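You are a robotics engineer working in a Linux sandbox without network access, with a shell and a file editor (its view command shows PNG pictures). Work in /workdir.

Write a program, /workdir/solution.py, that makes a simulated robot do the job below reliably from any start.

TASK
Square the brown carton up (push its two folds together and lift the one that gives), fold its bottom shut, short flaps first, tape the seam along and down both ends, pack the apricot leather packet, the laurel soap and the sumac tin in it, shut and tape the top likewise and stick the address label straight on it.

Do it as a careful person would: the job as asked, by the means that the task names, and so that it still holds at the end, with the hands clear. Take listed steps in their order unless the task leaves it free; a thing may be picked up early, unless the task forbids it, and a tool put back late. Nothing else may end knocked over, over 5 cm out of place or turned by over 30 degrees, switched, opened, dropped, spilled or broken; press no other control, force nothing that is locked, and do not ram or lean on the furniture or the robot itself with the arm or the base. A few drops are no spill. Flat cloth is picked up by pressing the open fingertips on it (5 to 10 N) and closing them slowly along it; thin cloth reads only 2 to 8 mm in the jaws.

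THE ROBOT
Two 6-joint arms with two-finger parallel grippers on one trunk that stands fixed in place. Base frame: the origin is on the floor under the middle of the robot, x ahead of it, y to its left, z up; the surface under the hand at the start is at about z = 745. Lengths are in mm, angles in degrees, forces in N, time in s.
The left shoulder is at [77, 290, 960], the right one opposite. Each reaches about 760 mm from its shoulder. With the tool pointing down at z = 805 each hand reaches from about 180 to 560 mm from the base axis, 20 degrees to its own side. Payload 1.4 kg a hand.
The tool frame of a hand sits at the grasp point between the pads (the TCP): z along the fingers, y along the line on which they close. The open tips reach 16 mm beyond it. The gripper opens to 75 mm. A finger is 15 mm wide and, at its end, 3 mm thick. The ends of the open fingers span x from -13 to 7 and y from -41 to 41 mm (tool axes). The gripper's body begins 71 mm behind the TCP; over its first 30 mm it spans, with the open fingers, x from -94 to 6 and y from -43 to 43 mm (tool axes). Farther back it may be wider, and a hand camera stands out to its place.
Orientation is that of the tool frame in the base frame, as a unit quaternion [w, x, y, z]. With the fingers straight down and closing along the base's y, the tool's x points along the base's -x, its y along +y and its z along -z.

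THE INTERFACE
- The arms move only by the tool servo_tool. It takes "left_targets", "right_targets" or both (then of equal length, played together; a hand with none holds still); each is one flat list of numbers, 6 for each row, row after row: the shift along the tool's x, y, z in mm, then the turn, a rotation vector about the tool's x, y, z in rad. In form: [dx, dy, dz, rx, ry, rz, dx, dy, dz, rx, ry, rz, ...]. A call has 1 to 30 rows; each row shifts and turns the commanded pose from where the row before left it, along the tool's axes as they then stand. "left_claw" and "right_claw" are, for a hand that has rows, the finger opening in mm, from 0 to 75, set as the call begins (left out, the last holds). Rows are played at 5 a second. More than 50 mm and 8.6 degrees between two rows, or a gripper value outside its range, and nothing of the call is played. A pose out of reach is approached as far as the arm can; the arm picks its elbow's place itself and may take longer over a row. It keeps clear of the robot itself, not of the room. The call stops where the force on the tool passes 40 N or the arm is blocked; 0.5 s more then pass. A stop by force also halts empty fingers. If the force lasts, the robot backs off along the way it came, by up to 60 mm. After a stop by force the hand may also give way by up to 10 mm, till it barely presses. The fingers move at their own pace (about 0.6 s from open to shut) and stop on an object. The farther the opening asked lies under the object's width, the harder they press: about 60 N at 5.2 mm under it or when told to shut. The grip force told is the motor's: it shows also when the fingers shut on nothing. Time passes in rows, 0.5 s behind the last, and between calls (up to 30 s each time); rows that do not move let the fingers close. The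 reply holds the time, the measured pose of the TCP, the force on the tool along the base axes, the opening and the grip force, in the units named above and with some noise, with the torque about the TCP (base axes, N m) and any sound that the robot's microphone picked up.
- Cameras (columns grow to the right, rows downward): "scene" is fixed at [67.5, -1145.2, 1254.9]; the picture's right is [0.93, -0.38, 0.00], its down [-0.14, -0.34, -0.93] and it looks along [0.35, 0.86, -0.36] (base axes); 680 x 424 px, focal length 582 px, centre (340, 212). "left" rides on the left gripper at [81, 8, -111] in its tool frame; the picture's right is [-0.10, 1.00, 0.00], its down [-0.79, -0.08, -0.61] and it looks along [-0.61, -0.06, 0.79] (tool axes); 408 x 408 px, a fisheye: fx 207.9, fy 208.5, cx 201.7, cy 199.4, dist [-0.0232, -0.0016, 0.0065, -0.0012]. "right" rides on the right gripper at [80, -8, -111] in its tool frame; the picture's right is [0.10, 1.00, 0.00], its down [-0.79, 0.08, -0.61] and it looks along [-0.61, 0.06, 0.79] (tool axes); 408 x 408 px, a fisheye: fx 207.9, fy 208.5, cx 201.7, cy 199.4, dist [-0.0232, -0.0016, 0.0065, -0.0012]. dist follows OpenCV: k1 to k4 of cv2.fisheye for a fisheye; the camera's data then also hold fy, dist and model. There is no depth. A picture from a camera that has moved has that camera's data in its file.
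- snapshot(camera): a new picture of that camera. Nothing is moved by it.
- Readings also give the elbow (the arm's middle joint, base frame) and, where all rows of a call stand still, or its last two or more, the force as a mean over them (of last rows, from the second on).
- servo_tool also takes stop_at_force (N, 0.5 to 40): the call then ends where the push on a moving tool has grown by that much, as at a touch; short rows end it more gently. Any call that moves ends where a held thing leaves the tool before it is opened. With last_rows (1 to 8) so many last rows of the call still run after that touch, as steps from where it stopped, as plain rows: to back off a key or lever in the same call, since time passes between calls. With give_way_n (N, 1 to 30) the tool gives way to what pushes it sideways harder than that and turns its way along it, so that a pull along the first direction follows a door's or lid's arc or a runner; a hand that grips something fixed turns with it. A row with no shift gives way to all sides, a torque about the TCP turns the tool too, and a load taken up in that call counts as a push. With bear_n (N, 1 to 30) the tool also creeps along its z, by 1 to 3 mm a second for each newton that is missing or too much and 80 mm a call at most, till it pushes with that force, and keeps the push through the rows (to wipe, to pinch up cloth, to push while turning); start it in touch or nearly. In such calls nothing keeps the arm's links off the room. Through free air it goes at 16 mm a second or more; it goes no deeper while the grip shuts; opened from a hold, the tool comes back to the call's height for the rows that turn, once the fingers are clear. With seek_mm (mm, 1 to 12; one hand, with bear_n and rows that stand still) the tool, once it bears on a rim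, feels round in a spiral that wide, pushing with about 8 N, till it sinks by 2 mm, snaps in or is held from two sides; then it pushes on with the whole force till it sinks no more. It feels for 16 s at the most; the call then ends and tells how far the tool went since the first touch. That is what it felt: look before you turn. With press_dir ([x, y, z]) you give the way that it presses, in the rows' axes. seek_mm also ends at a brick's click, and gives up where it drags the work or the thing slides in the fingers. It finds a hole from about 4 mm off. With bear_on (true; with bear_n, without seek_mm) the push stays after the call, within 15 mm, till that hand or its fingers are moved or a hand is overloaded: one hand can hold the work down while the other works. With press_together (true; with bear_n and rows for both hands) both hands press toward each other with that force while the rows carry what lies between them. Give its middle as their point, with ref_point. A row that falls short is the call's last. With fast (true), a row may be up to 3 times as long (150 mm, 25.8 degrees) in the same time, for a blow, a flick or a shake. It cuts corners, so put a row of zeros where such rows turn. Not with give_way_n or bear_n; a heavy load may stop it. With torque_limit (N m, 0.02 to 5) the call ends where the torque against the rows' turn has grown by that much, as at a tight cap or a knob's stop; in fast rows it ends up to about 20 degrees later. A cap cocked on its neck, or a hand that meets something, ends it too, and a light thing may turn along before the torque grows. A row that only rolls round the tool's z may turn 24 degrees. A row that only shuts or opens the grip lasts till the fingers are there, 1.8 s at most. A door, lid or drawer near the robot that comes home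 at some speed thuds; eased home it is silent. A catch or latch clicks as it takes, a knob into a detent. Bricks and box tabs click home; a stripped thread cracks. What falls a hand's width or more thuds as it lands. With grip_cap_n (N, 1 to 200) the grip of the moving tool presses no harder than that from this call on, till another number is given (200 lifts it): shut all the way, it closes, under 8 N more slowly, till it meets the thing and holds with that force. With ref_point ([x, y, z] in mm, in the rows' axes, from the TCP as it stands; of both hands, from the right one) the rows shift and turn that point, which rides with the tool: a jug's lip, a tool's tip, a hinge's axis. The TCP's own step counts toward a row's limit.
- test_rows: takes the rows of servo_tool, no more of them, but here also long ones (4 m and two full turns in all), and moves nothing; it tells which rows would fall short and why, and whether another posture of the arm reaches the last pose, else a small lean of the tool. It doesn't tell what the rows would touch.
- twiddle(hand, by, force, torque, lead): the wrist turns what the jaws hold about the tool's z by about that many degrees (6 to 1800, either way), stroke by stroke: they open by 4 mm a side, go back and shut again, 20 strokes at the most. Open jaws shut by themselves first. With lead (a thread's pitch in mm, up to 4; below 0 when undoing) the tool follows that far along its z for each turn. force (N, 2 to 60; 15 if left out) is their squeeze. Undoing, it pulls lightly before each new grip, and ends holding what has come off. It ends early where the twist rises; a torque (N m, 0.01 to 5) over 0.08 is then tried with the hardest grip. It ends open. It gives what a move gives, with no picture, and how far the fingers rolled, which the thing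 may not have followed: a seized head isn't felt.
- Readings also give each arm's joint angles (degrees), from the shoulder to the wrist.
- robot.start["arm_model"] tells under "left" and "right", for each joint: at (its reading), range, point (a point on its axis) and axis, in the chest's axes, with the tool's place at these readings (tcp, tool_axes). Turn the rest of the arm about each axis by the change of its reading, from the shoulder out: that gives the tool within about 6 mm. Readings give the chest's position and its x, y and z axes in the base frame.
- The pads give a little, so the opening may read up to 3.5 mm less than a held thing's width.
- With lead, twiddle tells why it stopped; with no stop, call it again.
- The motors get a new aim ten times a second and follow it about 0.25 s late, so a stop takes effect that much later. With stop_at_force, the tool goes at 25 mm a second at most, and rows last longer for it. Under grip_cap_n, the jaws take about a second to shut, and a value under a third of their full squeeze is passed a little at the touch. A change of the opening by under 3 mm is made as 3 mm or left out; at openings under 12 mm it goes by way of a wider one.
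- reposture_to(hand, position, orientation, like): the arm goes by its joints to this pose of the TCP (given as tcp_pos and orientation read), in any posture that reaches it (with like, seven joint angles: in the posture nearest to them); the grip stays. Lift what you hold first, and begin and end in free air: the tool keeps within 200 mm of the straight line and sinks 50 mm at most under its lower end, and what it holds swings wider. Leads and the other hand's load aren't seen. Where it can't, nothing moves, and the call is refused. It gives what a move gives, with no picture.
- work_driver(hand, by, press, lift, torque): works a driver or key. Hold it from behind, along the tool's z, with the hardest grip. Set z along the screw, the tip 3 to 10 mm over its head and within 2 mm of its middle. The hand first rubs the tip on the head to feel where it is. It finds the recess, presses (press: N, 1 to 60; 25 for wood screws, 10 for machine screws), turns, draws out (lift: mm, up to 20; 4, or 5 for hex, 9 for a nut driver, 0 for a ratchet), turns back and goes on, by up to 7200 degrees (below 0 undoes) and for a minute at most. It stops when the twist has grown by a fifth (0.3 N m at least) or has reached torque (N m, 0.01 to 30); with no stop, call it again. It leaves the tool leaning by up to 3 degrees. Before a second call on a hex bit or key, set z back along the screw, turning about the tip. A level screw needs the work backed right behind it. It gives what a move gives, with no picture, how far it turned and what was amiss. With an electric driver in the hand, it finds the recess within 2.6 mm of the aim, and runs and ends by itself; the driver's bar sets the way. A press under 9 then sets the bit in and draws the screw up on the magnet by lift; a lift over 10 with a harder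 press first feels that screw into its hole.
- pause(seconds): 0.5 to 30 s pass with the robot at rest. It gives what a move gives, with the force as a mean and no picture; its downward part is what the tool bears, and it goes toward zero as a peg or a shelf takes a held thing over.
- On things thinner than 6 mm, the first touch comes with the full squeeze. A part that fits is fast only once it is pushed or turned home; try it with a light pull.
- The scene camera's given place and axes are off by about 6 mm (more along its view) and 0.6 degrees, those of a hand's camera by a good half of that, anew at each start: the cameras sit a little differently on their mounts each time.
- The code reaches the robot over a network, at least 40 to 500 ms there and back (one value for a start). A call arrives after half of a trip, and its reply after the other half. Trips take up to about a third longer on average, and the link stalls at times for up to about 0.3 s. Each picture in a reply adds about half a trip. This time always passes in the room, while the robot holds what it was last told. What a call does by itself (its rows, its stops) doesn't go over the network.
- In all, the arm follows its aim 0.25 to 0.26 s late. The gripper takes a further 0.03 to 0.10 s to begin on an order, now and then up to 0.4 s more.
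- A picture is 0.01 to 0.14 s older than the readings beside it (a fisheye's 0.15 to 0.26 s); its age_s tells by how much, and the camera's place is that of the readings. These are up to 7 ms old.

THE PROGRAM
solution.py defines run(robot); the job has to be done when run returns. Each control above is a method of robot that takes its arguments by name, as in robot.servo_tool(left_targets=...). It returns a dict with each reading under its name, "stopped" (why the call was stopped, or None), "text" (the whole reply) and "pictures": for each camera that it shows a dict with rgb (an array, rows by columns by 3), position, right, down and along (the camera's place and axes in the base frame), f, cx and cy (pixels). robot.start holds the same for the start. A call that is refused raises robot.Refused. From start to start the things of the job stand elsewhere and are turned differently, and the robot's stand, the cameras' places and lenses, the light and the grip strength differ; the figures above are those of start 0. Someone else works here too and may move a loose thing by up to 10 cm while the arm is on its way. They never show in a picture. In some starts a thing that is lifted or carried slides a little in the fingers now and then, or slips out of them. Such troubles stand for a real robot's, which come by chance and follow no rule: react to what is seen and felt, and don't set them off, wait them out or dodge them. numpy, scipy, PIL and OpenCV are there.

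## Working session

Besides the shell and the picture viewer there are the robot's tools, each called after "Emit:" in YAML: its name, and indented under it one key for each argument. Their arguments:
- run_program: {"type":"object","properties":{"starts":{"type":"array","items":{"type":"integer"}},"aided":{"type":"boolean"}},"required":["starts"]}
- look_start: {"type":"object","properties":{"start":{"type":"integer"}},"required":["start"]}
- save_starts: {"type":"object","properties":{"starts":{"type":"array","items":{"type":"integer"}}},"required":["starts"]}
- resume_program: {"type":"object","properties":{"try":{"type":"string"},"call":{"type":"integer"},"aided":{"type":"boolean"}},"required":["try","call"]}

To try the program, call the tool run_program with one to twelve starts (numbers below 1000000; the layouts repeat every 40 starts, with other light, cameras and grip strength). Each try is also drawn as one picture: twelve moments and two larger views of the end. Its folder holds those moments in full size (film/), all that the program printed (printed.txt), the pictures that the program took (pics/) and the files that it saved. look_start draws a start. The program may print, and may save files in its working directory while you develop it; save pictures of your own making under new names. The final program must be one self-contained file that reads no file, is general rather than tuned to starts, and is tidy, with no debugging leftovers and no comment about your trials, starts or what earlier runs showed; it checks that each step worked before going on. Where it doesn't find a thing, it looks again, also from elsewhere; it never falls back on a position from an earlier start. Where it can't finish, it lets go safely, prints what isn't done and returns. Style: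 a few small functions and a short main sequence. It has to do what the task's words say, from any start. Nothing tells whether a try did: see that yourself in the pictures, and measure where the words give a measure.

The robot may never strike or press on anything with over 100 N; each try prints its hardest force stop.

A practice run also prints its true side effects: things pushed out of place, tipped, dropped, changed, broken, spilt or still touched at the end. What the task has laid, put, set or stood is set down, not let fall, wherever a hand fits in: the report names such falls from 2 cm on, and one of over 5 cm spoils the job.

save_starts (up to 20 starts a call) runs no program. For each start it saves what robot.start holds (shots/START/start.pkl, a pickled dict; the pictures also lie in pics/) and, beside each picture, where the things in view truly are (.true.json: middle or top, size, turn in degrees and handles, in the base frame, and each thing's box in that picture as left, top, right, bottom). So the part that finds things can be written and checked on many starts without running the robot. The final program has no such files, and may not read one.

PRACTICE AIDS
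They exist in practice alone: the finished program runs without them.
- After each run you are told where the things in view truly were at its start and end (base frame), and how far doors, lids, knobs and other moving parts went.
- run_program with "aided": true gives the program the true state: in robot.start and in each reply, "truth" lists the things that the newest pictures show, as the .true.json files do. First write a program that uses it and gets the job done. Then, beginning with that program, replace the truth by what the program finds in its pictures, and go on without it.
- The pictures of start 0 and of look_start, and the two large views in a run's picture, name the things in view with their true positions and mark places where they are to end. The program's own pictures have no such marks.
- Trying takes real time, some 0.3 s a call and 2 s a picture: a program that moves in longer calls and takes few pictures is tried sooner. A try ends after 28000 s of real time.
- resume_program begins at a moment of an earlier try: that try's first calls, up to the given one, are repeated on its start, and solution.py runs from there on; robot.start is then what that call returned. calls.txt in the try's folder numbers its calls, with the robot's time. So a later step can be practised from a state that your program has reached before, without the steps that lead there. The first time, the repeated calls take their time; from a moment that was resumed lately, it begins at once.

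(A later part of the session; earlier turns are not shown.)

```bash
cd /workdir; cat src/c_vision.py src/d_survey.py src/d_trays.py
```

```text
# ---------------------------------------------------------------- finding things

def shades(view):
    """Redness, yellowness and brightness of each pixel, against the table's."""
    logs = np.log(cv2.GaussianBlur(view.rgb, (0, 0), 0.6).astype(np.float32) + 8)
    return (logs @ [[1, 0, 1 / 3], [-1, 1, 1 / 3], [0, -1, 1 / 3]] - view.arm.tint).astype(np.float32)


def plan_view(views, T, xs, ys):
    """The shades of the level plane T as seen from above: at each place the median of the five steepest views."""
    grid = at(T, np.dstack([*np.meshgrid(xs, ys, indexing="ij"), np.zeros((len(xs), len(ys)))]))
    layers, slants = [], []
    for view in views:
        uv, ray = view.pixels(grid).astype(np.float32), view.T[:3, 3] - grid
        seen = cv2.remap(view.clear(), uv, None, cv2.INTER_NEAREST) > 0
        layers.append(np.where(seen[..., None], cv2.remap(shades(view), uv, None, cv2.INTER_LINEAR), np.inf))
        slants.append(np.where(seen, np.hypot(ray[..., 0], ray[..., 1]) / ray[..., 2], np.inf))
    layers = np.sort(np.take_along_axis(np.array(layers), np.argsort(slants, axis=0)[:5, ..., None], 0), axis=0)
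    middle = np.isfinite(layers).sum(0, keepdims=True) // 2
    return np.nan_to_num(np.take_along_axis(layers, middle, 0)[0], posinf=-1)


def colours(plan):
    """How well each place of a plan view fits each colour, from 0 to 1."""
    red, yellow, light = np.moveaxis(plan, -1, 0)

    def every(*excess):
        return np.clip(0.5 + 5 * np.min(excess, axis=0), 0, 1)

    return {"red": every(red - 0.35, 0.1 - yellow), "green": every(-0.18 - red, yellow + 0.1),
            "orange": every(red - 0.05, yellow - 0.2), "white": every(light - 0.4, -0.15 - yellow),
            "black": every(-0.1 - red, -0.2 - yellow, 0.05 - light, light + 0.99),
            "wood": every(red + 0.12, yellow + 0.18),
            "card": every(light / 2 - 1.5 * red + 0.04, 0.55 - light, red + 0.2, 0.2 - np.abs(yellow))}


def spot(views, z, patches, yaws, near=(480, 0), reach=(330, 680)):
    """Where a pattern of patches (colour, weight, x, y, length, width) fits the level z best, and how well."""
    xs, ys = (np.arange(c - r, c + r, 4.0) for c, r in zip(near, reach))
    maps = colours(plan_view(views, pose(z * UP), xs, ys))
    size = int(max(np.hypot(abs(x) + a / 2, abs(y) + (b or a) / 2) for _, _, x, y, a, b in patches) / 4) + 1
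    cells = 4.0 * (np.indices((2 * size + 1,) * 2).transpose(1, 2, 0) - size)
    best = (-1, None)
    for yaw in yaws:
        score = 0
        for colour, weight, x, y, a, b in patches:
            off = np.abs(cells @ rz(yaw)[:2, :2] - [x, y])
            inside = (off <= [a / 2, b / 2]).all(-1) if b else np.linalg.norm(off, axis=-1) <= a / 2
            score += weight * cv2.filter2D(maps[colour], -1, inside / inside.sum(), borderType=cv2.BORDER_CONSTANT)
        i, j = np.unravel_index(score.argmax(), score.shape)
        if score[i, j] > best[0]:
            best = score[i, j], pose([xs[i], ys[j], TABLE], rz(yaw))
    return best


def outline(parts):
    """Points along the edges of blocks and of discs (which have two sizes only), and the edges' directions."""
    points, ways = [], []
    for T, half in parts:
        if len(half) == 2:
            turns = np.linspace(0, 2 * np.pi, int(half[0] * 0.6) + 8, endpoint=False)
            way = np.column_stack([-np.sin(turns), np.cos(turns), 0 * turns])
            local = np.column_stack([half[0] * np.cos(turns), half[0] * np.sin(turns), half[1] + 0 * turns])
        else:
            rows = [(np.roll([s, b, c], k) * half, np.eye(3)[k]) for k in range(3)
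                    for s in np.linspace(-1, 1, int(half[k] / 7) + 2)[1:-1]
                    for b in ((-1, 1) if half[k - 2] > 2 else (1,)) for c in ((-1, 1) if half[k - 1] > 2 else (1,))]
            local, way = map(np.array, zip(*rows))
        points.append(at(T, local))
        ways.append(way @ T[:3, :3].T)
    return np.vstack(points), np.vstack(ways)


def visible(view, points, parts):
    """Which points the view shows, with the parts in the way."""
    uv = np.clip(view.pixels(points).round().astype(int), 0, np.array(view.rgb.shape[1::-1]) - 1)
    seen = cv2.erode(view.clear(), np.ones((7, 7), np.uint8), borderValue=0)[uv[:, 1], uv[:, 0]] > 0
    for T, half in parts:
        half = np.maximum(np.r_[[0.75 * half[0]] * 2, half[1]] if len(half) == 2 else half - 0.7, 0.01)
        eye, ends = at(inv(T), view.T[:3, 3]), at(inv(T), points)
        hits = np.sort((np.array([-half, half])[:, None] - eye) / (ends - eye + 1e-9), axis=0)
        seen &= ~((hits[0].max(1) < hits[1].min(1)) & (hits[0].max(1) < 0.995))
    return seen


def edge_profiles(view, parts, points, ways, spread):
    """For each seen point: the edge strength across its edge, and how the model's numbers move it along that."""
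    seen = visible(view, points[0], parts)
    uv = view.pixels(points[:, seen])
    along = view.pixels(points[0, seen] + ways[seen]) - uv[0]
    along /= np.linalg.norm(along, axis=1, keepdims=True) + 1e-9
    across = along[:, ::-1] * [1, -1]
    moves = ((uv[1:] - uv[0]) * across).sum(-1).T * 10
    step = np.maximum(np.linalg.norm(moves * spread, axis=1) / 7, 0.4)[:, None]
    if not seen.any():
        return np.zeros((0, 41)), moves
    line = uv[0, :, None] + (step * np.arange(-21, 22))[..., None] * across[:, None]
    logs = np.log(view.rgb.astype(np.float32) + 25)
    cut = sum(cv2.remap(logs, (line + k * along[:, None]).astype(np.float32), None, cv2.INTER_LINEAR)
              for k in (-2, -1, 0, 1, 2)) / 5
    change = cut[:, 2:] - cut[:, :-2]
    strength = np.linalg.norm(change - 0.5 * change.mean(-1, keepdims=True), axis=-1)
    return strength / (strength.max(1, keepdims=True) + 0.025), moves / step


def fit(views, model, spread):
    """The numbers, from zero within about their spread, that lay the model on the pictures' edges, and how well."""
    rng, spread = np.random.default_rng(0), np.array(spread, float)
    x = np.zeros(len(spread))
    for scale in (1, 0.5, 0.22, 0.1, 0.04):
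        parts = model(x)
        points = np.array([outline(model(x + d))[0] for d in np.vstack([0 * x, 0.1 * np.eye(len(x))])])
        ways = outline(parts)[1]
        profiles, moves = map(np.vstack, zip(*[edge_profiles(v, parts, points, ways, scale * spread) for v in views]))
        if len(profiles) < 8:
            return x, 0.0
        pick = rng.permutation(len(profiles))[:900]
        profiles, moves, rows = profiles[pick], moves[pick], np.arange(len(pick))
        mean, cover = 0 * x, np.diag((1.3 * scale * spread) ** 2)
        for _ in range(10):
            tries = rng.multivariate_normal(mean, cover, 500)
            where = np.clip(20 + tries @ moves.T, 0, 39.99)
            cell, part = where.astype(int), where % 1
            score = (profiles[rows, cell] * (1 - part) + profiles[rows, cell + 1] * part).mean(1)
            best = np.argsort(0.004 * (((x + tries) / spread) ** 2).sum(1) - score)[:40]
            mean, cover = tries[best].mean(0), 0.8 * np.cov(tries[best].T) + 0.2 * cover
        x = x + mean
    return x, score[best].mean()


def moved(T, x):
    """T shifted by x[0], x[1] and x[3] along the base's axes and turned by x[2] about the vertical."""
    return pose(T[:3, 3] + [x[0], x[1], x[3]], rz(x[2]) @ T[:3, :3])


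def locate(views, T, parts, spread=(8, 8, 5, 3)):
    """Refines the pose of a rigid thing that stands level."""
    x, quality = fit(views, lambda x: [(moved(T, x) @ P, half) for P, half in parts], spread)
    return moved(T, x), quality


def search(views, T, parts):
    """Like locate, for a thing that may stand a hand's width from where it is expected."""
    ring = [(far, angle) for far, step in ((0, 360), (55, 60), (105, 36)) for angle in range(0, 360, step)]
    found = [locate(views, shifted(T, rz(angle) @ [far, 0, 0]), parts, (22, 22, 9, 2)) for far, angle in ring]
    return max(found, key=lambda pair: pair[1])


def lying(x, y, top, *size):
    """A block or a disc (diameter, height) with its top at this height."""
    return block(pose([x, y, top - size[-1] / 2]), *size)


# Each thing has its origin on the table: the level and pattern to spot it by, the turns to try, and its parts.
THINGS = {
    "carton": (8, [("card", 2.6, 75, 0, 370, 262), ("card", -1.6, 75, 0, 430, 322)], range(-135, -44, 4),
               [lying(75, 0, 11, 370, 262, 0), *[lying(40, v, 11, 0, 70, 0) for v in (-95, 95)]]),
    "soap": (37, [("green", 1.5, 0, 0, 58, 46), ("green", -0.5, 0, 0, 80, 70)], range(0, 180, 10),
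             [lying(0, 0, 37, 58, 46, 32)]),
    "tin": (31, [("red", 1.5, 0, 0, 54, 0), ("red", -1.2, 0, 0, 90, 0), ("white", 0.7, 0, 0, 20, 0),
                 ("white", -0.7, 0, 0, 90, 0)], [0], [lying(0, 0, 31, 54, 26)]),
    "packet": (25, [("orange", 1.8, 0, 0, 110, 50), ("orange", -1.5, 0, 0, 140, 80), ("white", 0.6, 0, 0, 44, 22),
                    ("white", -0.6, 0, 0, 140, 80)], range(0, 180, 6), [lying(0, 0, 25, 110, 50, 20)]),
    "label": (80, [("white", 1, 0, 0, 62, 100), ("white", -0.6, 0, 0, 110, 150), ("black", 0.7, 0, 37, 120, 110)],
              range(0, 360, 6), [lying(0, 0, 80, 62, 100, 0), lying(0, 37, 79.5, 120, 110, 75)]),
    "gun": (50, [("red", 0.7, 0, 0, 70, 0), ("orange", 0.6, 0, 0, 104, 0), ("red", 0.5, -122, -27.5, 125, 24)],
            range(0, 360, 5), [lying(0, 0, 59, 72, 2), lying(0, 0, 59, 104, 50), lying(103, -59, 60, 23, 50),
                               lying(-123, -27.5, 49, 125, 22, 34)]),
}
STAND = [("white", 1, 25, 0, 50, 340), ("white", -1, -25, 0, 50, 340)]
# For each tray: the hand on its side, the things on it, its middle in the frame of the first of them, and its size.
TRAYS = {"gun tray": ("right", ("gun", "soap", "tin"), (-35, 34, 0), (340, 250)),
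         "label tray": ("left", ("label", "packet"), (0, -44, 0), (180, 300))}
PARTS = {name: thing[3] for name, thing in THINGS.items()}
PARTS.update({name: [lying(0, 0, 12, *tray[3], 12)] for name, tray in TRAYS.items()})


def find(views, name, **where):
    """Where a thing is, and how sure the colours and the edges are of it."""
    z, patches, yaws, parts = THINGS[name]
    score, T = spot(views, TABLE + z, patches, yaws, **where)
    T, quality = locate(views, T, parts)
    return T, score, quality


def learn_tint(arm, views):
    plan = plan_view([v for v in views if v.arm is arm], pose(TABLE * UP), range(260, 620, 10), range(-300, 400, 10))
    arm.tint = arm.tint + np.median(plan.reshape(-1, 3), axis=0)


# ---------------------------------------------------------------- looking

ITEMS = ("packet", "soap", "tin")
SURVEY = [[0, 9, 99, 72, 90, 0], [2, 33, 68, 78, 90, 80], [10, 23, 91, 58, 125, 32], [5, 0, 112, 26, 135, 80],
          [20, -3, 117, 14, 105, 11], [-8, 12, 104, 44, 90, -20], [38, 22, 88, 58, 97, 38], [36, 14, 96, 52, 80, -55],
          [25, 8, 98, 42, 50, -80], [10, 22, 84, 73, 90, -95], [14, 3, 119, 46, 52, -12], [30, 30, 72, 66, 112, -20]]


def note(bot, name, T):
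    """Remembers where a thing lies on the table and keeps the arms off it."""
    bot.known[name] = T = pose([*T[:2, 3], TABLE], T[:3, :3])
    parts = [block(P, *(2 * half[[0, 0, 1]] if len(half) == 2 else 2 * half)) for P, half in PARTS[name]]
    if name == "gun":
        parts.append(block(pose([65, -25, 34], rz(-40)), 100, 40, 52))
    bot.room[name] = [(T @ P, half) for P, half in parts]
    return T


def peek(bot, side, target, distance=270, rolls=(0, 40, -40, 80, -80)):
    """Takes a picture of a place from as steeply above as the hand can get."""
    def ways():
        inward = (0, -45, 45) if side == "left" else (0, 45, -45)
        for aside, far, tilt, roll in itertools.product(inward, (1, 1.25, 1.5), (0, 15, 30, 45), rolls):
            R = hand(bot.arm[side].bearing(target) + aside, tilt, roll)
            yield [pose(target - R @ (far * distance * unit([-0.26, 0, 0.96]) + [81, 0, -111]), R)]

    bot.go(side, bot.choose(side, ways(), enough=30, least=15)[0], hold=2)
    return bot.look(side)


def look_round(bot, target):
    """Takes two pictures of a place with each hand."""
    views = []
    for side in SIDES:
        if bot.apart(side, bot.arm[side].q)[0] < 120:
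            bot.go(other(side), REST)
        views += [peek(bot, side, target, 330, rolls) for rolls in ((70, 50), (-70, -50))]
    return views


def see(bot, side, name):
    """Finds a thing where it was last seen, or else from farther off and round about that place."""
    last, parts = bot.known[name], PARTS[name]
    aim = last[:3, 3] + [max((outline(parts)[0] @ last[0, :3]).max() - 110, 0), 0, 0]
    for far, by in ((260, (0, 0, 0)), (340, (-70, 0, 0)), (340, (0, 150, 0)), (340, (0, -150, 0))):
        try:
            views = [peek(bot, side, aim + by, far, rolls) for rolls in ((40, 20, 0), (-40, -20, 0))]
        except Trouble:
            continue
        T, score, quality = find(views, name, near=last[:2, 3], reach=(far, far))
        if gap(last, T)[0] < 15:
            T, quality = max((T, quality), locate(views, last, parts), key=lambda pair: pair[1])
        dbg(name, T[:3, 3], heading(T[:3, 0]).round(), round(score, 2), round(quality, 2))
        if score > 0.75 and quality > 0.45:
            return note(bot, name, T)
    raise Trouble(f"the {name} is not to be seen")


def survey(bot):
    """Looks over the table from many postures, calibrates the arms on these views and finds the things."""
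    views, aside = [], np.array([-6, 0, 0, 0, 0, 8]) * bot.tries
    for k in range(len(SURVEY)):
        bot.swing(left=SURVEY[k - 4] + aside, right=SURVEY[k] + aside, hold=2)
        views += [bot.look(side) for side in SIDES]
    if calibrate(list(bot.arm.values()), views) < 300:
        raise Trouble("the cameras' pictures do not agree")
    for arm in bot.arm.values():
        learn_tint(arm, views)
    found = {name: find(views, name) for name in THINGS}
    dbg({name: np.round(f[1:], 2).tolist() for name, f in found.items()})
    for name, (_, score, _) in found.items():
        if score < 0.4:
            raise Trouble(f"the {name} is not to be seen")
    level = np.median([T[2, 3] for T, _, _ in found.values()])
    for arm in bot.arm.values():
        arm.lift(TABLE - level)
    for view in views:
        view.place()
    for name, (T, _, _) in found.items():
        note(bot, name, T)
    survey_room(bot, views)


def survey_room(bot, views):
    """Notes the trays, the stand with the instructions, and from the table's corner the wall and the counter."""
    for name, (_, things, middle, _) in TRAYS.items():
        note(bot, name, locate(views, bot.known[things[0]] @ pose(middle), PARTS[name], (5, 5, 2, 3))[0])
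    stand = spot(views, TABLE + 15, STAND, range(-36, 37, 6), near=(690, 0), reach=(170, 450))[1]
    bot.room["stand"] = [block(stand @ pose([0, 0, 0], ry(12)) @ pose([70, 0, 150]), 160, 440, 330)]
    xs, ys = np.arange(100, 700, 4), np.arange(-900, 1000, 4)
    wood = colours(plan_view(views, pose(TABLE * UP), xs, ys))["wood"]
    edge = bot.known["edge"] = ys[np.convolve(wood[xs > 330].mean(0), np.ones(1090 // 4), "valid").argmax()]
    front = xs[np.cumsum(0.4 - wood[:, abs(ys - edge - 220) < 200].mean(1)).argmax()]
    bot.room["wall"] = [block(pose([400, edge + 1090 + 145, 1000]), 1600, 200, 1200),
                        block(pose([front - 400, edge - 95 - 400, 870 - 400]), 800, 800, 800)]
    dbg("edge", edge, front)


# ---------------------------------------------------------------- making room

def rim_grips(name):
    """Poses of a hand that pinches a tray's rim, in the tray's frame; those near the middle of a side come first."""
    size = TRAYS[name][3]
    for along, tilt, about, flip in itertools.product((0, 30, -30, 70, -70, 105, -105), (0, 22, 40),
                                                      (0, 90, 180, 270), (0, 180)):
        length, width = size[::-1] if about % 180 else size
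        if abs(along) < length / 2 - 25:
            yield pose(R=rz(about)) @ tip([along, width / 2 - 3, 5], hand(flip, tilt), x=3 * (tilt > 0))


def drag_tray(bot, name, to):
    """Pinches a tray's rim, slides the tray with the things on it, and looks where it got to."""
    def ways():
        for grip in rim_grips(name):
            lever = np.cross((T @ grip)[:3, 3] - T[:3, 3], way)[2]
            if abs(lever) < 115 and (T @ grip)[1, 3] > bot.known["edge"] + 10:
                if bot.ease(side, [to @ grip, back(to @ grip, 60)], set(bot.room) - {"trunk", "wall"}) > 10:
                    yield [back(T @ grip, 60), T @ grip]

    (side, things, _, _), T = TRAYS[name], bot.known[name]
    way = unit(to[:3, 3] - T[:3, 3])
    bot.go(other(side), REST)
    bot.grip(side, 18)
    above, grip = bot.choose(side, ways(), (name, "table"), enough=4, least=-6)
    dbg("rim", at(inv(T), grip[:3, 3]), (inv(T) @ grip)[:3, 2])
    bot.go(side, above)
    bot.settle(side, back(grip, 25))
    bot.move(**{side: grip, side + "_push": -UP}, speed=30, hold=2)
    if not 2 < bot.grip(side, 0, 5) < 12:
        raise Trouble(f"the {name}'s rim is not between the fingers")
    bot.arm[side].carry(name)
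    snap(bot, "rim")
    end = to @ inv(T) @ grip
    bot.move(**{side: blend(grip, end, 0.1), side + "_push": 3 * way}, speed=20)
    bot.move(**{side: end}, speed=30, spin=6, hold=3)
    snap(bot, "slid")
    bot.move(**{side: end @ inv(bot.arm[side].true()) @ end}, speed=30, spin=6, hold=3)
    guess = bot.arm[side].true() @ inv(grip) @ T
    snap(bot, "slid")
    let_go(bot, side, 18)
    guess = pose([*guess[:2, 3], TABLE], rz(heading(guess[:3, 0])))
    note_tray(bot, name, guess)
    see_tray(bot, name)


def note_tray(bot, name, T):
    shift = pose([*T[:2, 3], TABLE], T[:3, :3]) @ inv(bot.known[name])
    for thing in {name, *TRAYS[name][1]} & set(bot.room):
        note(bot, thing, shift @ bot.known[thing])


def see_tray(bot, name):
    T = bot.known[name]
    views = [peek(bot, TRAYS[name][0], T[:3, 3], 320, rolls) for rolls in ((40, 20, 0), (-40, -20, 0))]
    T, quality = search(views, T, PARTS[name])
    dbg(name, T[:3, 3], heading(T[:3, 0]).round(), round(quality, 2))
    if quality < 0.3:
        raise Trouble(f"the {name} is not to be seen")
    note_tray(bot, name, T)


def bring_tray(bot, name, to):
    def astray():
        return np.linalg.norm(at(bot.known[name], rim) - at(to, rim), axis=1).max()

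    rim = outline(PARTS[name])[0]
    for allowed in (22, 32):
        if astray() > allowed:
            drag_tray(bot, name, to)
    if astray() > 42:
        raise Trouble(f"the {name} does not slide")


def make_room(bot):
    """Slides the gun's tray aside if it cramps the work, and the other one nearer if the packet is out of reach."""
    known = bot.known
    bot.meet(REST, REST, (0, 0))
    if "moves" not in known:
        known["moves"], T = {}, known["gun tray"]
        if at(T, outline(PARTS["gun tray"])[0])[:, 1].max() > -190:
            square = rz(180 * round(heading(T[:3, 0]) / 180))
            known["moves"]["gun tray"] = T, pose([min(T[0, 3], 470), max(-345, known["edge"] + 55), TABLE], square)
        elif handiness(bot, roomy_place(bot, known["carton"])) < 10:
            known["moves"]["gun tray"] = T, shifted(T, [0, -40, 0])
        beyond = np.linalg.norm(known["packet"][:2, 3] - [60, 300]) - 520
        if beyond > 25:
            known["moves"]["label tray"] = known["label tray"], shifted(known["label tray"], [-1.1 * beyond, 0, 0])
    for name, (_, to) in known["moves"].items():
        if bot.tries:
            see_tray(bot, name)
        bring_tray(bot, name, to)


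def push_carton_aside(bot):
    """Pushes the carton to the left with two fingertips, if the gun's tray or its handle's swing needs the room."""
    known, needed = bot.known, []
    if "box" not in known:
        return
    if "gun tray" in known["moves"]:
        needed.append(at(known["moves"]["gun tray"][0], outline(PARTS["gun tray"])[0])[:, 1].max() + 15)
    if gap(known["rack"], known["gun home"])[1] > 60:
        needed.append(known["gun tray"][1, 3] + 270)
    B, way = known["box"], max(needed, default=-np.inf) - outline(bot.room["carton"])[0][:, 1].min()
    if way > 0:
        start, by = backstop(B), (way + 12) * B[:3, 1] / B[1, 1]
        bot.meet(REST, shifted(start, -25 * B[:3, 1]), (None, 70))
        bot.move(right=[start, shifted(start, by)], speed=40, hold=2)
        bot.move(right=shifted(start, by - 30 * B[:3, 1]))
        note_box(bot, shifted(B, by), bot.known["upper"])
        see_box(bot)


def return_trays(bot):
    for name, (home, _) in bot.known.get("moves", {}).items():
        see_tray(bot, name)
        bring_tray(bot, name, home)
```

```bash
cd /workdir; cat src/e_carton.py src/g_fold.py src/j_pack.py src/m_main.py
```

```text
# ---------------------------------------------------------------- the carton's shape

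# The carton's frame lies in its middle: x along the long walls, z toward the end that is worked on.
WALLS = ("far", "near", "left", "right")
BOARD = 3.6
SHUT = [90] * 4
FINGERS = np.array([(x, k * y, z) for z in np.linspace(16, -58, 16) for k in (-1, 1)
                    for thick in [np.interp(z, [-58, -30, -10, 16], [22, 15, 5, 3])]
                    for x, y in ((5, 0), (z - 22, 0), (5, thick), (z - 22, min(thick, 6)), (max(z - 22, -25), thick))])


def wall(B, name, corner=90.0):
    """A frame in the middle of a wall's inner face, with y outward; corner is the angle between the walls."""
    half = B @ pose(R=rz(180 * (name in ("near", "right"))))
    if name in ("left", "right"):
        return half @ pose(rz(corner) @ [75, 0, 0])
    return half @ pose([110, 0, 0], rz(corner - 180))


def flap(B, name, angle, corner=90.0, end=1):
    """A frame on a flap's outer face at its hinge, with y outward and z along the flap; 90 degrees is shut."""
    hinge = 55.5 if name in ("left", "right") else 52
    return wall(B, name, corner) @ pose(R=ry(90 - 90 * end)) @ pose([0, 0, hinge], rx(angle)) @ pose([0, BOARD, 0])


def panels(B, upper, lower, corner=90.0):
    """The four walls and the eight flaps, at these angles, as blocks."""
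    sizes = (150, 150, 220, 220)
    parts = [block(wall(B, name, corner) @ pose([0, BOARD / 2, 0]), size + 4, BOARD, 111 if size > 200 else 104)
             for name, size in zip(WALLS, sizes)]
    return parts + [block(flap(B, name, angle, corner, end) @ pose([0, -BOARD / 2, 37.5]), size - 6, BOARD, 75)
                    for end, angles in ((1, upper), (-1, lower)) for name, size, angle in zip(WALLS, sizes, angles)]


def faces(B, upper, lower, corner):
    """The carton as it looks: a taped end shows no seam between its long flaps, but the tape's edges."""
    parts = panels(B, upper, lower, corner)
    for k, end, angles in ((6, 1, upper), (10, -1, lower)):
        if list(angles) == SHUT:
            lid = B @ pose(R=ry(90 - 90 * end)) @ pose([0, 0, 55.5 + BOARD / 2])
            parts[k:k + 2] = block(lid, 214, 150, BOARD), block(lid, 226, 48, BOARD)
    return parts


def tube(C, corner):
    """The frame of a carton that lies on its front wall, whose frame is C."""
    return C @ pose([0, 0, BOARD], rx(90)) @ pose(rz(corner) @ [75, 0, 0])


def touching(F, R, radius, along=0.0, finger=0, opening=0.0):
    """The pose in which one finger (or both, when shut) rests on the flap F with its tip this far from the hinge."""
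    points = (FINGERS[finger * FINGERS[:, 1] >= 0] - [-1, 0, 16]) @ (F[:3, :3].T @ R).T
    return tip(at(F, [along, -points[points[:, 2] + radius < 77, 1].min(), radius]), R, y=finger * opening / 2)


# ---------------------------------------------------------------- standing the carton up and folding its flaps

# Where the carton stands while its bottom is shut, and from then on.
PLACES = {"bottom": pose([393, -69, TABLE + 130.5], rz(12.5)), "top": pose([437, -70, TABLE + 59.3], rz(14))}


def pinch(F, skew, depth, along=0.0, camera=-1):
    """The pose of a hand that holds the flap F from above; its camera is on this side, its tips lean the other way."""
    z = ry(camera * skew) @ -UP
    return F @ tip([along, -BOARD / 2, depth], axes(z, [camera, 0, 0]))


def note_box(bot, B, upper, lower=None, corner=None):
    known = bot.known
    known.update(box=B, upper=np.array(upper, float), lower=known["lower"] if lower is None else lower,
                 corner=known["corner"] if corner is None else corner)
    bot.room["carton"] = panels(B, known["upper"], known["lower"], known["corner"])


def box_state(bot):
    return [bot.known[key] for key in ("box", "upper", "lower", "corner")]


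def doubt(bot):
    """Remembers the carton's present state as one that it may still be in after the next move."""
    B, upper, lower, corner = box_state(bot)
    bot.known["maybe"].append((B, upper.copy(), lower, corner))


def see_box(bot, bend=6, favour=0.01):
    """Measures where the carton stands, how square it is and how its upper flaps stand; returns the pictures.

    Of the states that it may be in, the one that fits best is taken, with a favour for the one that is expected.
    If none fits well, it is sought round about.
    """
    def measure(B, upper, lower, corner):
        def state(x):
            return moved(B, x), upper + x[5:] * (list(upper) != SHUT), lower, corner + x[4]

        x, quality = fit(views, lambda x: faces(*state(x)), (8, 8, 4, 2, 4, *[bend] * 4))
        return quality, state(x)

    views = look_round(bot, at(bot.known["box"], [0, 0, 50]))
    states = [box_state(bot), *bot.known["maybe"]]
    found = [measure(*state) for state in states]
    if max(quality for quality, _ in found) < 0.39 + 0.03 * bot.tries:
        found += [measure(search(views, B, faces(np.eye(4), *shape))[0], *shape) for B, *shape in states]
    qualities = [quality + favour * (k % len(states) == 0) for k, (quality, _) in enumerate(found)]
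    dbg("box", np.round(qualities, 3).tolist())
    if max(qualities) < 0.31:
        raise Trouble("the carton is not to be seen")
    note_box(bot, *found[np.argmax(qualities)][1])
    bot.known["maybe"] = []
    return views


def stand_up(bot):
    """Takes the carton by its bent flap and stands it on its top flaps, bottom up."""
    def holding(B, sag=0):
        return pinch(flap(B, "left", bent - sag, corner), 38, 38)

    if "box" not in bot.known:
        note_box(bot, tube(bot.known["carton"], bot.known["corner"]), (0, 0, bot.known["bent"], 0), (0, 0, 0, 0))
    (start, (_, _, bent, _), _, corner), end = box_state(bot), PLACES["bottom"]
    if start[2, 2] > 0.5:
        return
    bot.meet(back(holding(start), 70), REST, (50, None))
    bot.move(left=holding(start), speed=60)
    if bot.grip("left", 0, 6, grip_cap_n=30) < 1.5:
        raise Trouble("the bent flap is not between the fingers")
    bot.arm["left"].carry("carton", 0.8, at(inv(holding(start)), start[:3, 3]))
    doubt(bot)
    note_box(bot, end, bot.known["upper"])
    way, turns = [], [heading(B[:3, 0]) for B in (start, end)]
    for s in np.linspace(0, 1, 9):
        B = pose(blend(start, end, s)[:3, 3] + np.sin(np.pi * s) * np.array([-40, 60, 0]),
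                 rz(turns[0] + s ** 1.5 * (turns[1] - turns[0])) @ rx(90 - 90 * s))
        B[2, 3] = TABLE + 30 + np.abs(B[2, :3]) @ [114, 79, 131]
        way.append(holding(B, 4 * s))
    bot.move(left=way, speed=100, spin=25, hold=3)
    bot.move(left=shifted(holding(end, 2), 3 * UP), speed=30)
    bot.arm["left"].carry()
    bot.move(left=shifted(holding(end), 2 * UP), hold=2)
    bot.grip("left", 40, grip_cap_n=200)
    bot.move(left=back(holding(end), 60))
    see_box(bot)
    if bot.known["box"][2, 2] < 0.5:
        raise Trouble("the carton does not stand")


def hold_flap(bot, name, skew, camera, along=0, outward=0):
    """Pinches an upper flap with the left hand, and bends it outward by this angle at least."""
    B, upper, _, corner = box_state(bot)
    angle = upper[WALLS.index(name)]
    grip = pinch(flap(B, name, min(angle, -outward) if outward else angle, corner), skew, 41, along, camera)
    if bot.arm["left"].thing != name:
        let_go(bot, "left")
        bot.meet(back(grip, 60), REST, (40, None))
        bot.move(left=grip, speed=60)
        if bot.grip("left", 0, 5) < 1.5:
            raise Trouble(f"the {name} flap is not between the fingers")
        bot.arm["left"].carry(name)


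def let_go(bot, side, width=34, away=60):
    """Opens a hand that holds something, and draws it back."""
    arm = bot.arm[side]
    if arm.thing:
        arm.carry()
        bot.move(**{side: arm.goal, side + "_push": 0 * UP})
        bot.grip(side, max(width, min(arm.width + 16, 75)), grip_cap_n=200)
        bot.move(**{side: back(arm.goal, away)})


def centre_box(bot):
    """Slides the standing carton back to its working place by a long flap, if it has strayed from there."""
    B, upper, lower, _ = box_state(bot)
    place = PLACES["top" if lower[0] > 45 else "bottom"]
    far, askew = gap(B, shifted(place, (B - place)[2, 3] * UP))
    if (far > 25 or askew > 5) and list(upper) != SHUT:
        dbg("centre", B[:3, 3], heading(B[:3, 0]))
        hold_flap(bot, *(("left", 20, -1) if upper[2] < 15 else ("right", 20, 1)))
        to = pose([*place[:2, 3], B[2, 3]], place[:3, :3])
        bot.move(left=to @ inv(B) @ bot.arm["left"].goal, speed=30, spin=10, hold=3)
        note_box(bot, to, upper)
        let_go(bot, "left")
        see_box(bot)


def error(arm):
    """How far the point where the hand pushes lies from where it is meant to be."""
    return at(arm.true(), arm.contact) - at(arm.goal, arm.contact)


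def bend(bot, side, name, turns, play=0):
    """Pushes a flap inward while the other hand holds the carton, keeps it there till it has set, and lets it back.

    The turns are the hand's bearing, tilt and roll at the start, half way and at the end. A short flap is pushed with
    shut fingers and folded far enough to spring back to level; a long one is pushed with one finger's pad.
    """
    def touch(angle):
        R = B[:3, :3] @ hand(*(np.interp(angle, [0, to / 2, to], values) for values in zip(*turns)))
        slack = play * np.clip((100 - angle) / 20, -1, 1) * np.clip(angle / 15, 0, 1) * B[:3, 0]
        return shifted(touching(flap(B, name, angle, corner), R, 56, 9 * short, finger, opening), give + slack)

    def press(angle, aside=0):
        """Tells by how many degrees the flap lags, and by how far the finger has slid toward the flap's edge."""
        F = flap(B, name, angle - np.clip(lag, 0, 20), corner)
        force = np.interp(angle - start, [0, 22, 90, 155], [0, 4.6, 4.6, 3.6]) * (1 if short else 1.5)
        inward = np.interp(angle, [-10, 15, 50], [0, 1.5 if short else 3, 0])
        push = F[:3, :3] @ [aside, -force - more, outward - inward]
        if holder.thing:
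            holder.contact = at(inv(holder.goal), at(touch(angle), pusher.contact))
        bot.move(**{side: touch(angle), side + "_push": push, other(side): holder.goal,
                    other(side) + "_push": -push * [0.8, 0.8, 0]}, speed=45)
        moved_by = error(holder) * [1, 1, 0] - give
        give[:] += 0.7 * moved_by
        give[:] *= 14 / max(np.linalg.norm(give), 14)
        _, behind, beyond = (error(pusher) - moved_by) @ flap(B, name, angle, corner)[:3, :3]
        dbg(f"{angle:.0f}:{behind:.0f}/{beyond:.0f}", end=" ")
        if abs(beyond) > 32 or np.linalg.norm(moved_by) > 24:
            raise Trouble(f"the finger has slid off the {name} flap")
        return behind, beyond

    (B, upper, _, corner), k, give = box_state(bot), WALLS.index(name), np.zeros(3)
    pusher, holder, start = bot.arm[side], bot.arm[other(side)], upper[k]
    short, to, opening, finger = (True, 166 - 8 * k, 0, 0) if k < 2 else (False, 90, 50, 1 if side == "left" else -1)
    doubt(bot)
    pusher.carry(contact=(-1, finger * opening / 2, 14))
    bot.go(side, back(touch(start - 10), 35), opening)
    bot.move(**{side: touch(start - 10)}, speed=60)
    angle, lag, more, outward, asides = start - 5, 0, 0, 0, itertools.cycle((2.5, -2.5, 4, -4))
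    for _ in range(26):
        last, angle = angle, min(to, angle + 15 - np.clip(lag - 3, 0, 15))
        lag, slid = press(angle, next(asides) if angle < last + 6 and angle < to else 0)
        if angle > 20 and abs(lag) < 12:
            upper[k] = max(upper[k], 0.6 * angle)
        more = np.clip(more + 0.1 * lag, 0 if angle < 100 else -1.5, 4)
        outward = np.clip(outward - 0.1 * slid * (angle > 35), -2.5, 2.5)
        if last == to and abs(lag) < 12:
            break
    else:
        raise Trouble(f"the {name} flap does not fold")
    bot.robot.pause(seconds=25)
    upper[k] = 0.6 * to
    note_box(bot, B, upper)
    way = [touch(angle) for angle in np.linspace(to, 0.6 * to - 12, 5)]
    bot.move(**{side: way[1], other(side): holder.goal}, left_push=0 * UP, right_push=0 * UP, speed=60)
    bot.move(**{side: way[2:] + [shifted(way[-1], 25 * UP)]}, speed=80)
    pusher.carry()
    snap(bot, "free")


def fold_short(bot):
    """Folds the two short flaps in, and looks that they stay down."""
    centre_box(bot)
    if bot.known["upper"][0] < 80:
        hold_flap(bot, "near", 46, 1, 12)
        bend(bot, "right", "far", [(8, 48, -4), (13, 19, 0), (0, 30, 0)])
    if bot.known["upper"][1] < 80:
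        hold_flap(bot, "left", 20, -1, 65, 8)
        bend(bot, "right", "near", [(43, 19, -43), (27, 22, -27), (51, 13, -51)], play=4)
    let_go(bot, "left")
    see_box(bot, bend=10)
    if bot.known["upper"][:2].min() < 80:
        raise Trouble("a short flap still stands up")


def backstop(B):
    """The right hand's pose with its fingertips against the carton's right wall."""
    return tip(at(B, [0, -84, 43]), B[:3, :3] @ hand(90, 46))


def fold_long(bot):
    """Folds the two long flaps over the short ones; they spring back half way."""
    centre_box(bot)
    if bot.known["upper"][3] < 40:
        hold_flap(bot, "left", 20, -1, 65)
        bend(bot, "right", "right", [(55, 40, -52)] * 3)
        let_go(bot, "left")
    if bot.known["upper"][2] < 40:
        B = bot.known["box"]
        clear = shifted(backstop(B), -25 * B[:3, 1])
        bot.arm["right"].carry(contact=(-6, 0, 14))
        bot.go("right", clear, 70)
        bot.move(right=backstop(B), speed=50)
        bend(bot, "left", "left", [(-55, 40, 52)] * 3)
        bot.move(right=clear)
        bot.arm["right"].carry()
    see_box(bot, bend=10)
    if bot.known["upper"][2:].min() < 40:
        raise Trouble("a long flap still stands up")


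# ---------------------------------------------------------------- packing

# For each item: its hand, the turns it can be gripped at, its place in the carton, and the hand's pitch and slant there.
PACKING = {"packet": ("left", (0, 180), (0, -37), 0, -18),
           "soap": ("right", (0, 180, 90, 270), (-4, 30), 0, 14),
           "tin": ("right", (0, 25, -25, 50, -50), (64, 30), 34, 14)}


def around(p, R):
    """The pose of a hand that has the point p between its pads."""
    return pose(p - R @ [-3, 0, 8], R)


def grip_for(bot, name):
    side, turns, _, pitch, _ = PACKING[name]
    T = bot.known[name] if name != "tin" else pose(bot.known[name][:3, 3])

    def ways():
        for slant, askew, tilt, about in itertools.product((0, 10, -10), (0, 18, -18), (pitch, 10, 20, 30), turns):
            grip = around(at(T, [0, 0, 17 + abs(slant) / 2]), T[:3, :3] @ rz(about + askew) @ rx(slant) @ hand(0, tilt))
            yield [grip, back(grip, 50), back(grip, 100)]

    return bot.choose(side, ways(), (name, *TRAYS, "table"), enough=10)[0]


def pick(bot, side, name):
    """Takes an item, after making sure from just above it that it still lies there."""
    see(bot, side, name)
    for _ in range(4):
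        before = bot.known[name]
        bot.go(side, back(grip_for(bot, name), 100), 75, hold=2)
        T, score, quality = find([bot.look(side)], name, near=before[:2, 3], reach=(100, 100))
        dbg(name, T[:3, 3], heading(T[:3, 0]).round(), round(score, 2), round(quality, 2))
        if score > 0.7 and quality > 0.4 and gap(before, T)[0] < 16:
            note(bot, name, T)
            break
        if gap(before, see(bot, side, name))[0] < 12:
            break
    grip = grip_for(bot, name)
    bot.go(side, back(grip, 80))
    bot.settle(side, back(grip, 45))
    bot.move(**{side: grip}, speed=60, hold=1)
    width = bot.grip(side, 0, 8, grip_cap_n=30)
    snap(bot, "gripped")
    if width < 25:
        raise Dropped(f"the {name} is not between the fingers")
    del bot.room[name]
    bot.arm[side].carry(name, 0.8, load=[(x, 0, 8, 27) for x in ((-32, 0, 32) if name == "packet" else (0,))])
    bot.move(**{side: back(grip, 100)}, speed=80)


def way_in(bot, name):
    """Poses that lead an item from above the flaps down to its place."""
    side, _, (x, y), pitch, slant = PACKING[name]
    B = bot.known["box"]

    def ways():
        for lean in range(0, 41, 8):
            tipping = rz(bot.arm[side].bearing(B[:3, 3])) @ [0, -1, 0]
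            yield [around(at(B, [x * near, y * near, z]), turn(tipping, lean * part) @ B[:3, :3] @ rx(slant) @ hand(0, pitch))
                   for z, near, part in ((185, 0.6, 1), (120, 0.7, 0.6), (60, 0.8, 0.15), (5, 1, 0), (-25, 1, 0))]

    return bot.choose(side, ways(), ("carton", "table"), enough=15)


def put_in(bot, side, name, way):
    bot.go(side, way[0])
    bot.move(**{side: way[1:]}, speed=70, hold=1)
    snap(bot, "in")
    bot.arm[side].carry()
    bot.move(**{side: shifted(way[-1], -12 * UP)}, speed=25, hold=2)
    if bot.arm[side].width < 25:
        raise Dropped(f"the {name} is no longer between the fingers")
    bot.grip(side, min(bot.arm[side].width + 11, 75), 5, grip_cap_n=200)
    bot.move(**{side: way[::-1]}, speed=80, hold=2)


def lies_inside(bot, side, name):
    """Looks into the carton from where the hand is."""
    B, (z, patches, yaws, _) = bot.known["box"], THINGS[name]
    score, T = spot([bot.look(side)], TABLE + z + 2, patches, yaws, near=B[:2, 3], reach=(130, 110))
    dbg(name, "inside", round(score, 2), at(inv(B), T[:3, 3]))
    return score > 0.35 and (np.abs(at(inv(B), T[:3, 3])[:2]) < [100, 65]).all()


def pack_item(bot, name):
    """Brings an item into the carton; if it slips out of the fingers, looks where it fell and takes it again."""
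    side = PACKING[name][0]
    bot.go(other(side), REST)
    way = way_in(bot, name)
    for _ in range(5):
        if name not in bot.room:
            bot.go(side, way[0], 60, hold=2)
            if lies_inside(bot, side, name):
                return
            note(bot, name, bot.known[name])
        try:
            pick(bot, side, name)
            put_in(bot, side, name, way)
        except Dropped as trouble:
            print(trouble)
            bot.arm[side].carry()
            bot.known[name] = pose([*bot.arm[side].true()[:2, 3], TABLE])
            bot.move(**{side: shifted(bot.arm[side].goal, 40 * UP)}, grip_cap_n=200)
    raise Trouble(f"the {name} keeps slipping out of the fingers")


def pack(bot):
    for name in ITEMS:
        pack_item(bot, name)
    see_box(bot)


# ---------------------------------------------------------------- the job

STEPS = {
    "looking over the table": (survey, make_room, rack_gun),
    "squaring the carton up": (hook_flap, lift_wall, push_folds, stand_up),
    "folding its bottom shut": (fold_short, fold_long),
    "taping its bottom": (tape,),
    "turning it over": (lay_on_end, set_upright),
    "packing it": (pack,),
    "folding its top shut": (fold_short, fold_long),
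    "taping its top": (tape,),
    "sticking the label on": (stick_label,),
}
TIDYING = {
    "clearing the trays' places": (put_gun, push_carton_aside),
    "putting the tape gun back": (return_gun,),
    "putting the trays back": (return_trays,),
}


def free_hand(bot, side):
    """Stops pushing, puts down what the hand holds (but for the gun and the label) and draws the hand back."""
    arm = bot.arm[side]
    bot.move(**{side: arm.true(), side + "_push": 0 * UP}, stop_at_force=40)
    if arm.thing == "gun":
        roller = at(arm.goal, arm.contact)
        out = shifted(arm.goal, 15 * unit(roller - bot.known.get("box", arm.goal)[:3, 3]))
        bot.move(right=[out, shifted(out, np.clip(TABLE + 270 - roller[2], 0, 150) * UP)], stop_at_force=40)
        return
    if arm.thing != "label":
        if arm.weight:
            bot.move(**{side: shifted(arm.goal, (TABLE + 20 - arm.goal[2, 3]) * UP)}, speed=25, stop_at_force=8)
        if arm.thing or 1.5 < arm.width < 30:
            bot.grip(side, min(arm.width + 20, 75), grip_cap_n=200)
        arm.carry()
    ways = ([shifted(back(arm.goal, out), up * UP)] for out, up in ((70, 0), (50, 50), (0, 70), (30, 0)))
    bot.move(**{side: bot.choose(side, ways, least=-30)}, speed=50, stop_at_force=25)


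def park(bot, side):
    if side == "right":
        put_gun(bot)
    bot.go(side, REST)


def retreat(bot):
    """Gets both hands clear of the work; one may have to wait for the other."""
    for action, side in itertools.product((free_hand, park, park), SIDES[::-1]):
        with contextlib.suppress(Trouble, bot.robot.Refused):
            action(bot, side)


def persist(bot, action):
    """Does one action, which checks its own result; after a failure, looks at the carton anew and tries again."""
    for bot.tries in range(4):
        try:
            if bot.tries and "corner" in bot.known:
                see_box(bot, bend=10) if "box" in bot.known else see_tube(bot)
            action(bot)
            return True
        except (Trouble, bot.robot.Refused) as trouble:
            print(f"{action.__name__}: {trouble}")
            dbg([f.name for f in traceback.extract_tb(trouble.__traceback__)][1:])
            snap(bot, "trouble")
            retreat(bot)
    return False


def run(robot):
    bot, missing = Robot(robot), []
    for name, actions in STEPS.items():
        if missing or not all(persist(bot, action) for action in actions):
            missing.append(name)
    missing += [name for name, actions in TIDYING.items() if not all(persist(bot, action) for action in actions)]
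    retreat(bot)
    print("Not done: " + "; ".join(missing) if missing else "Done.")
```

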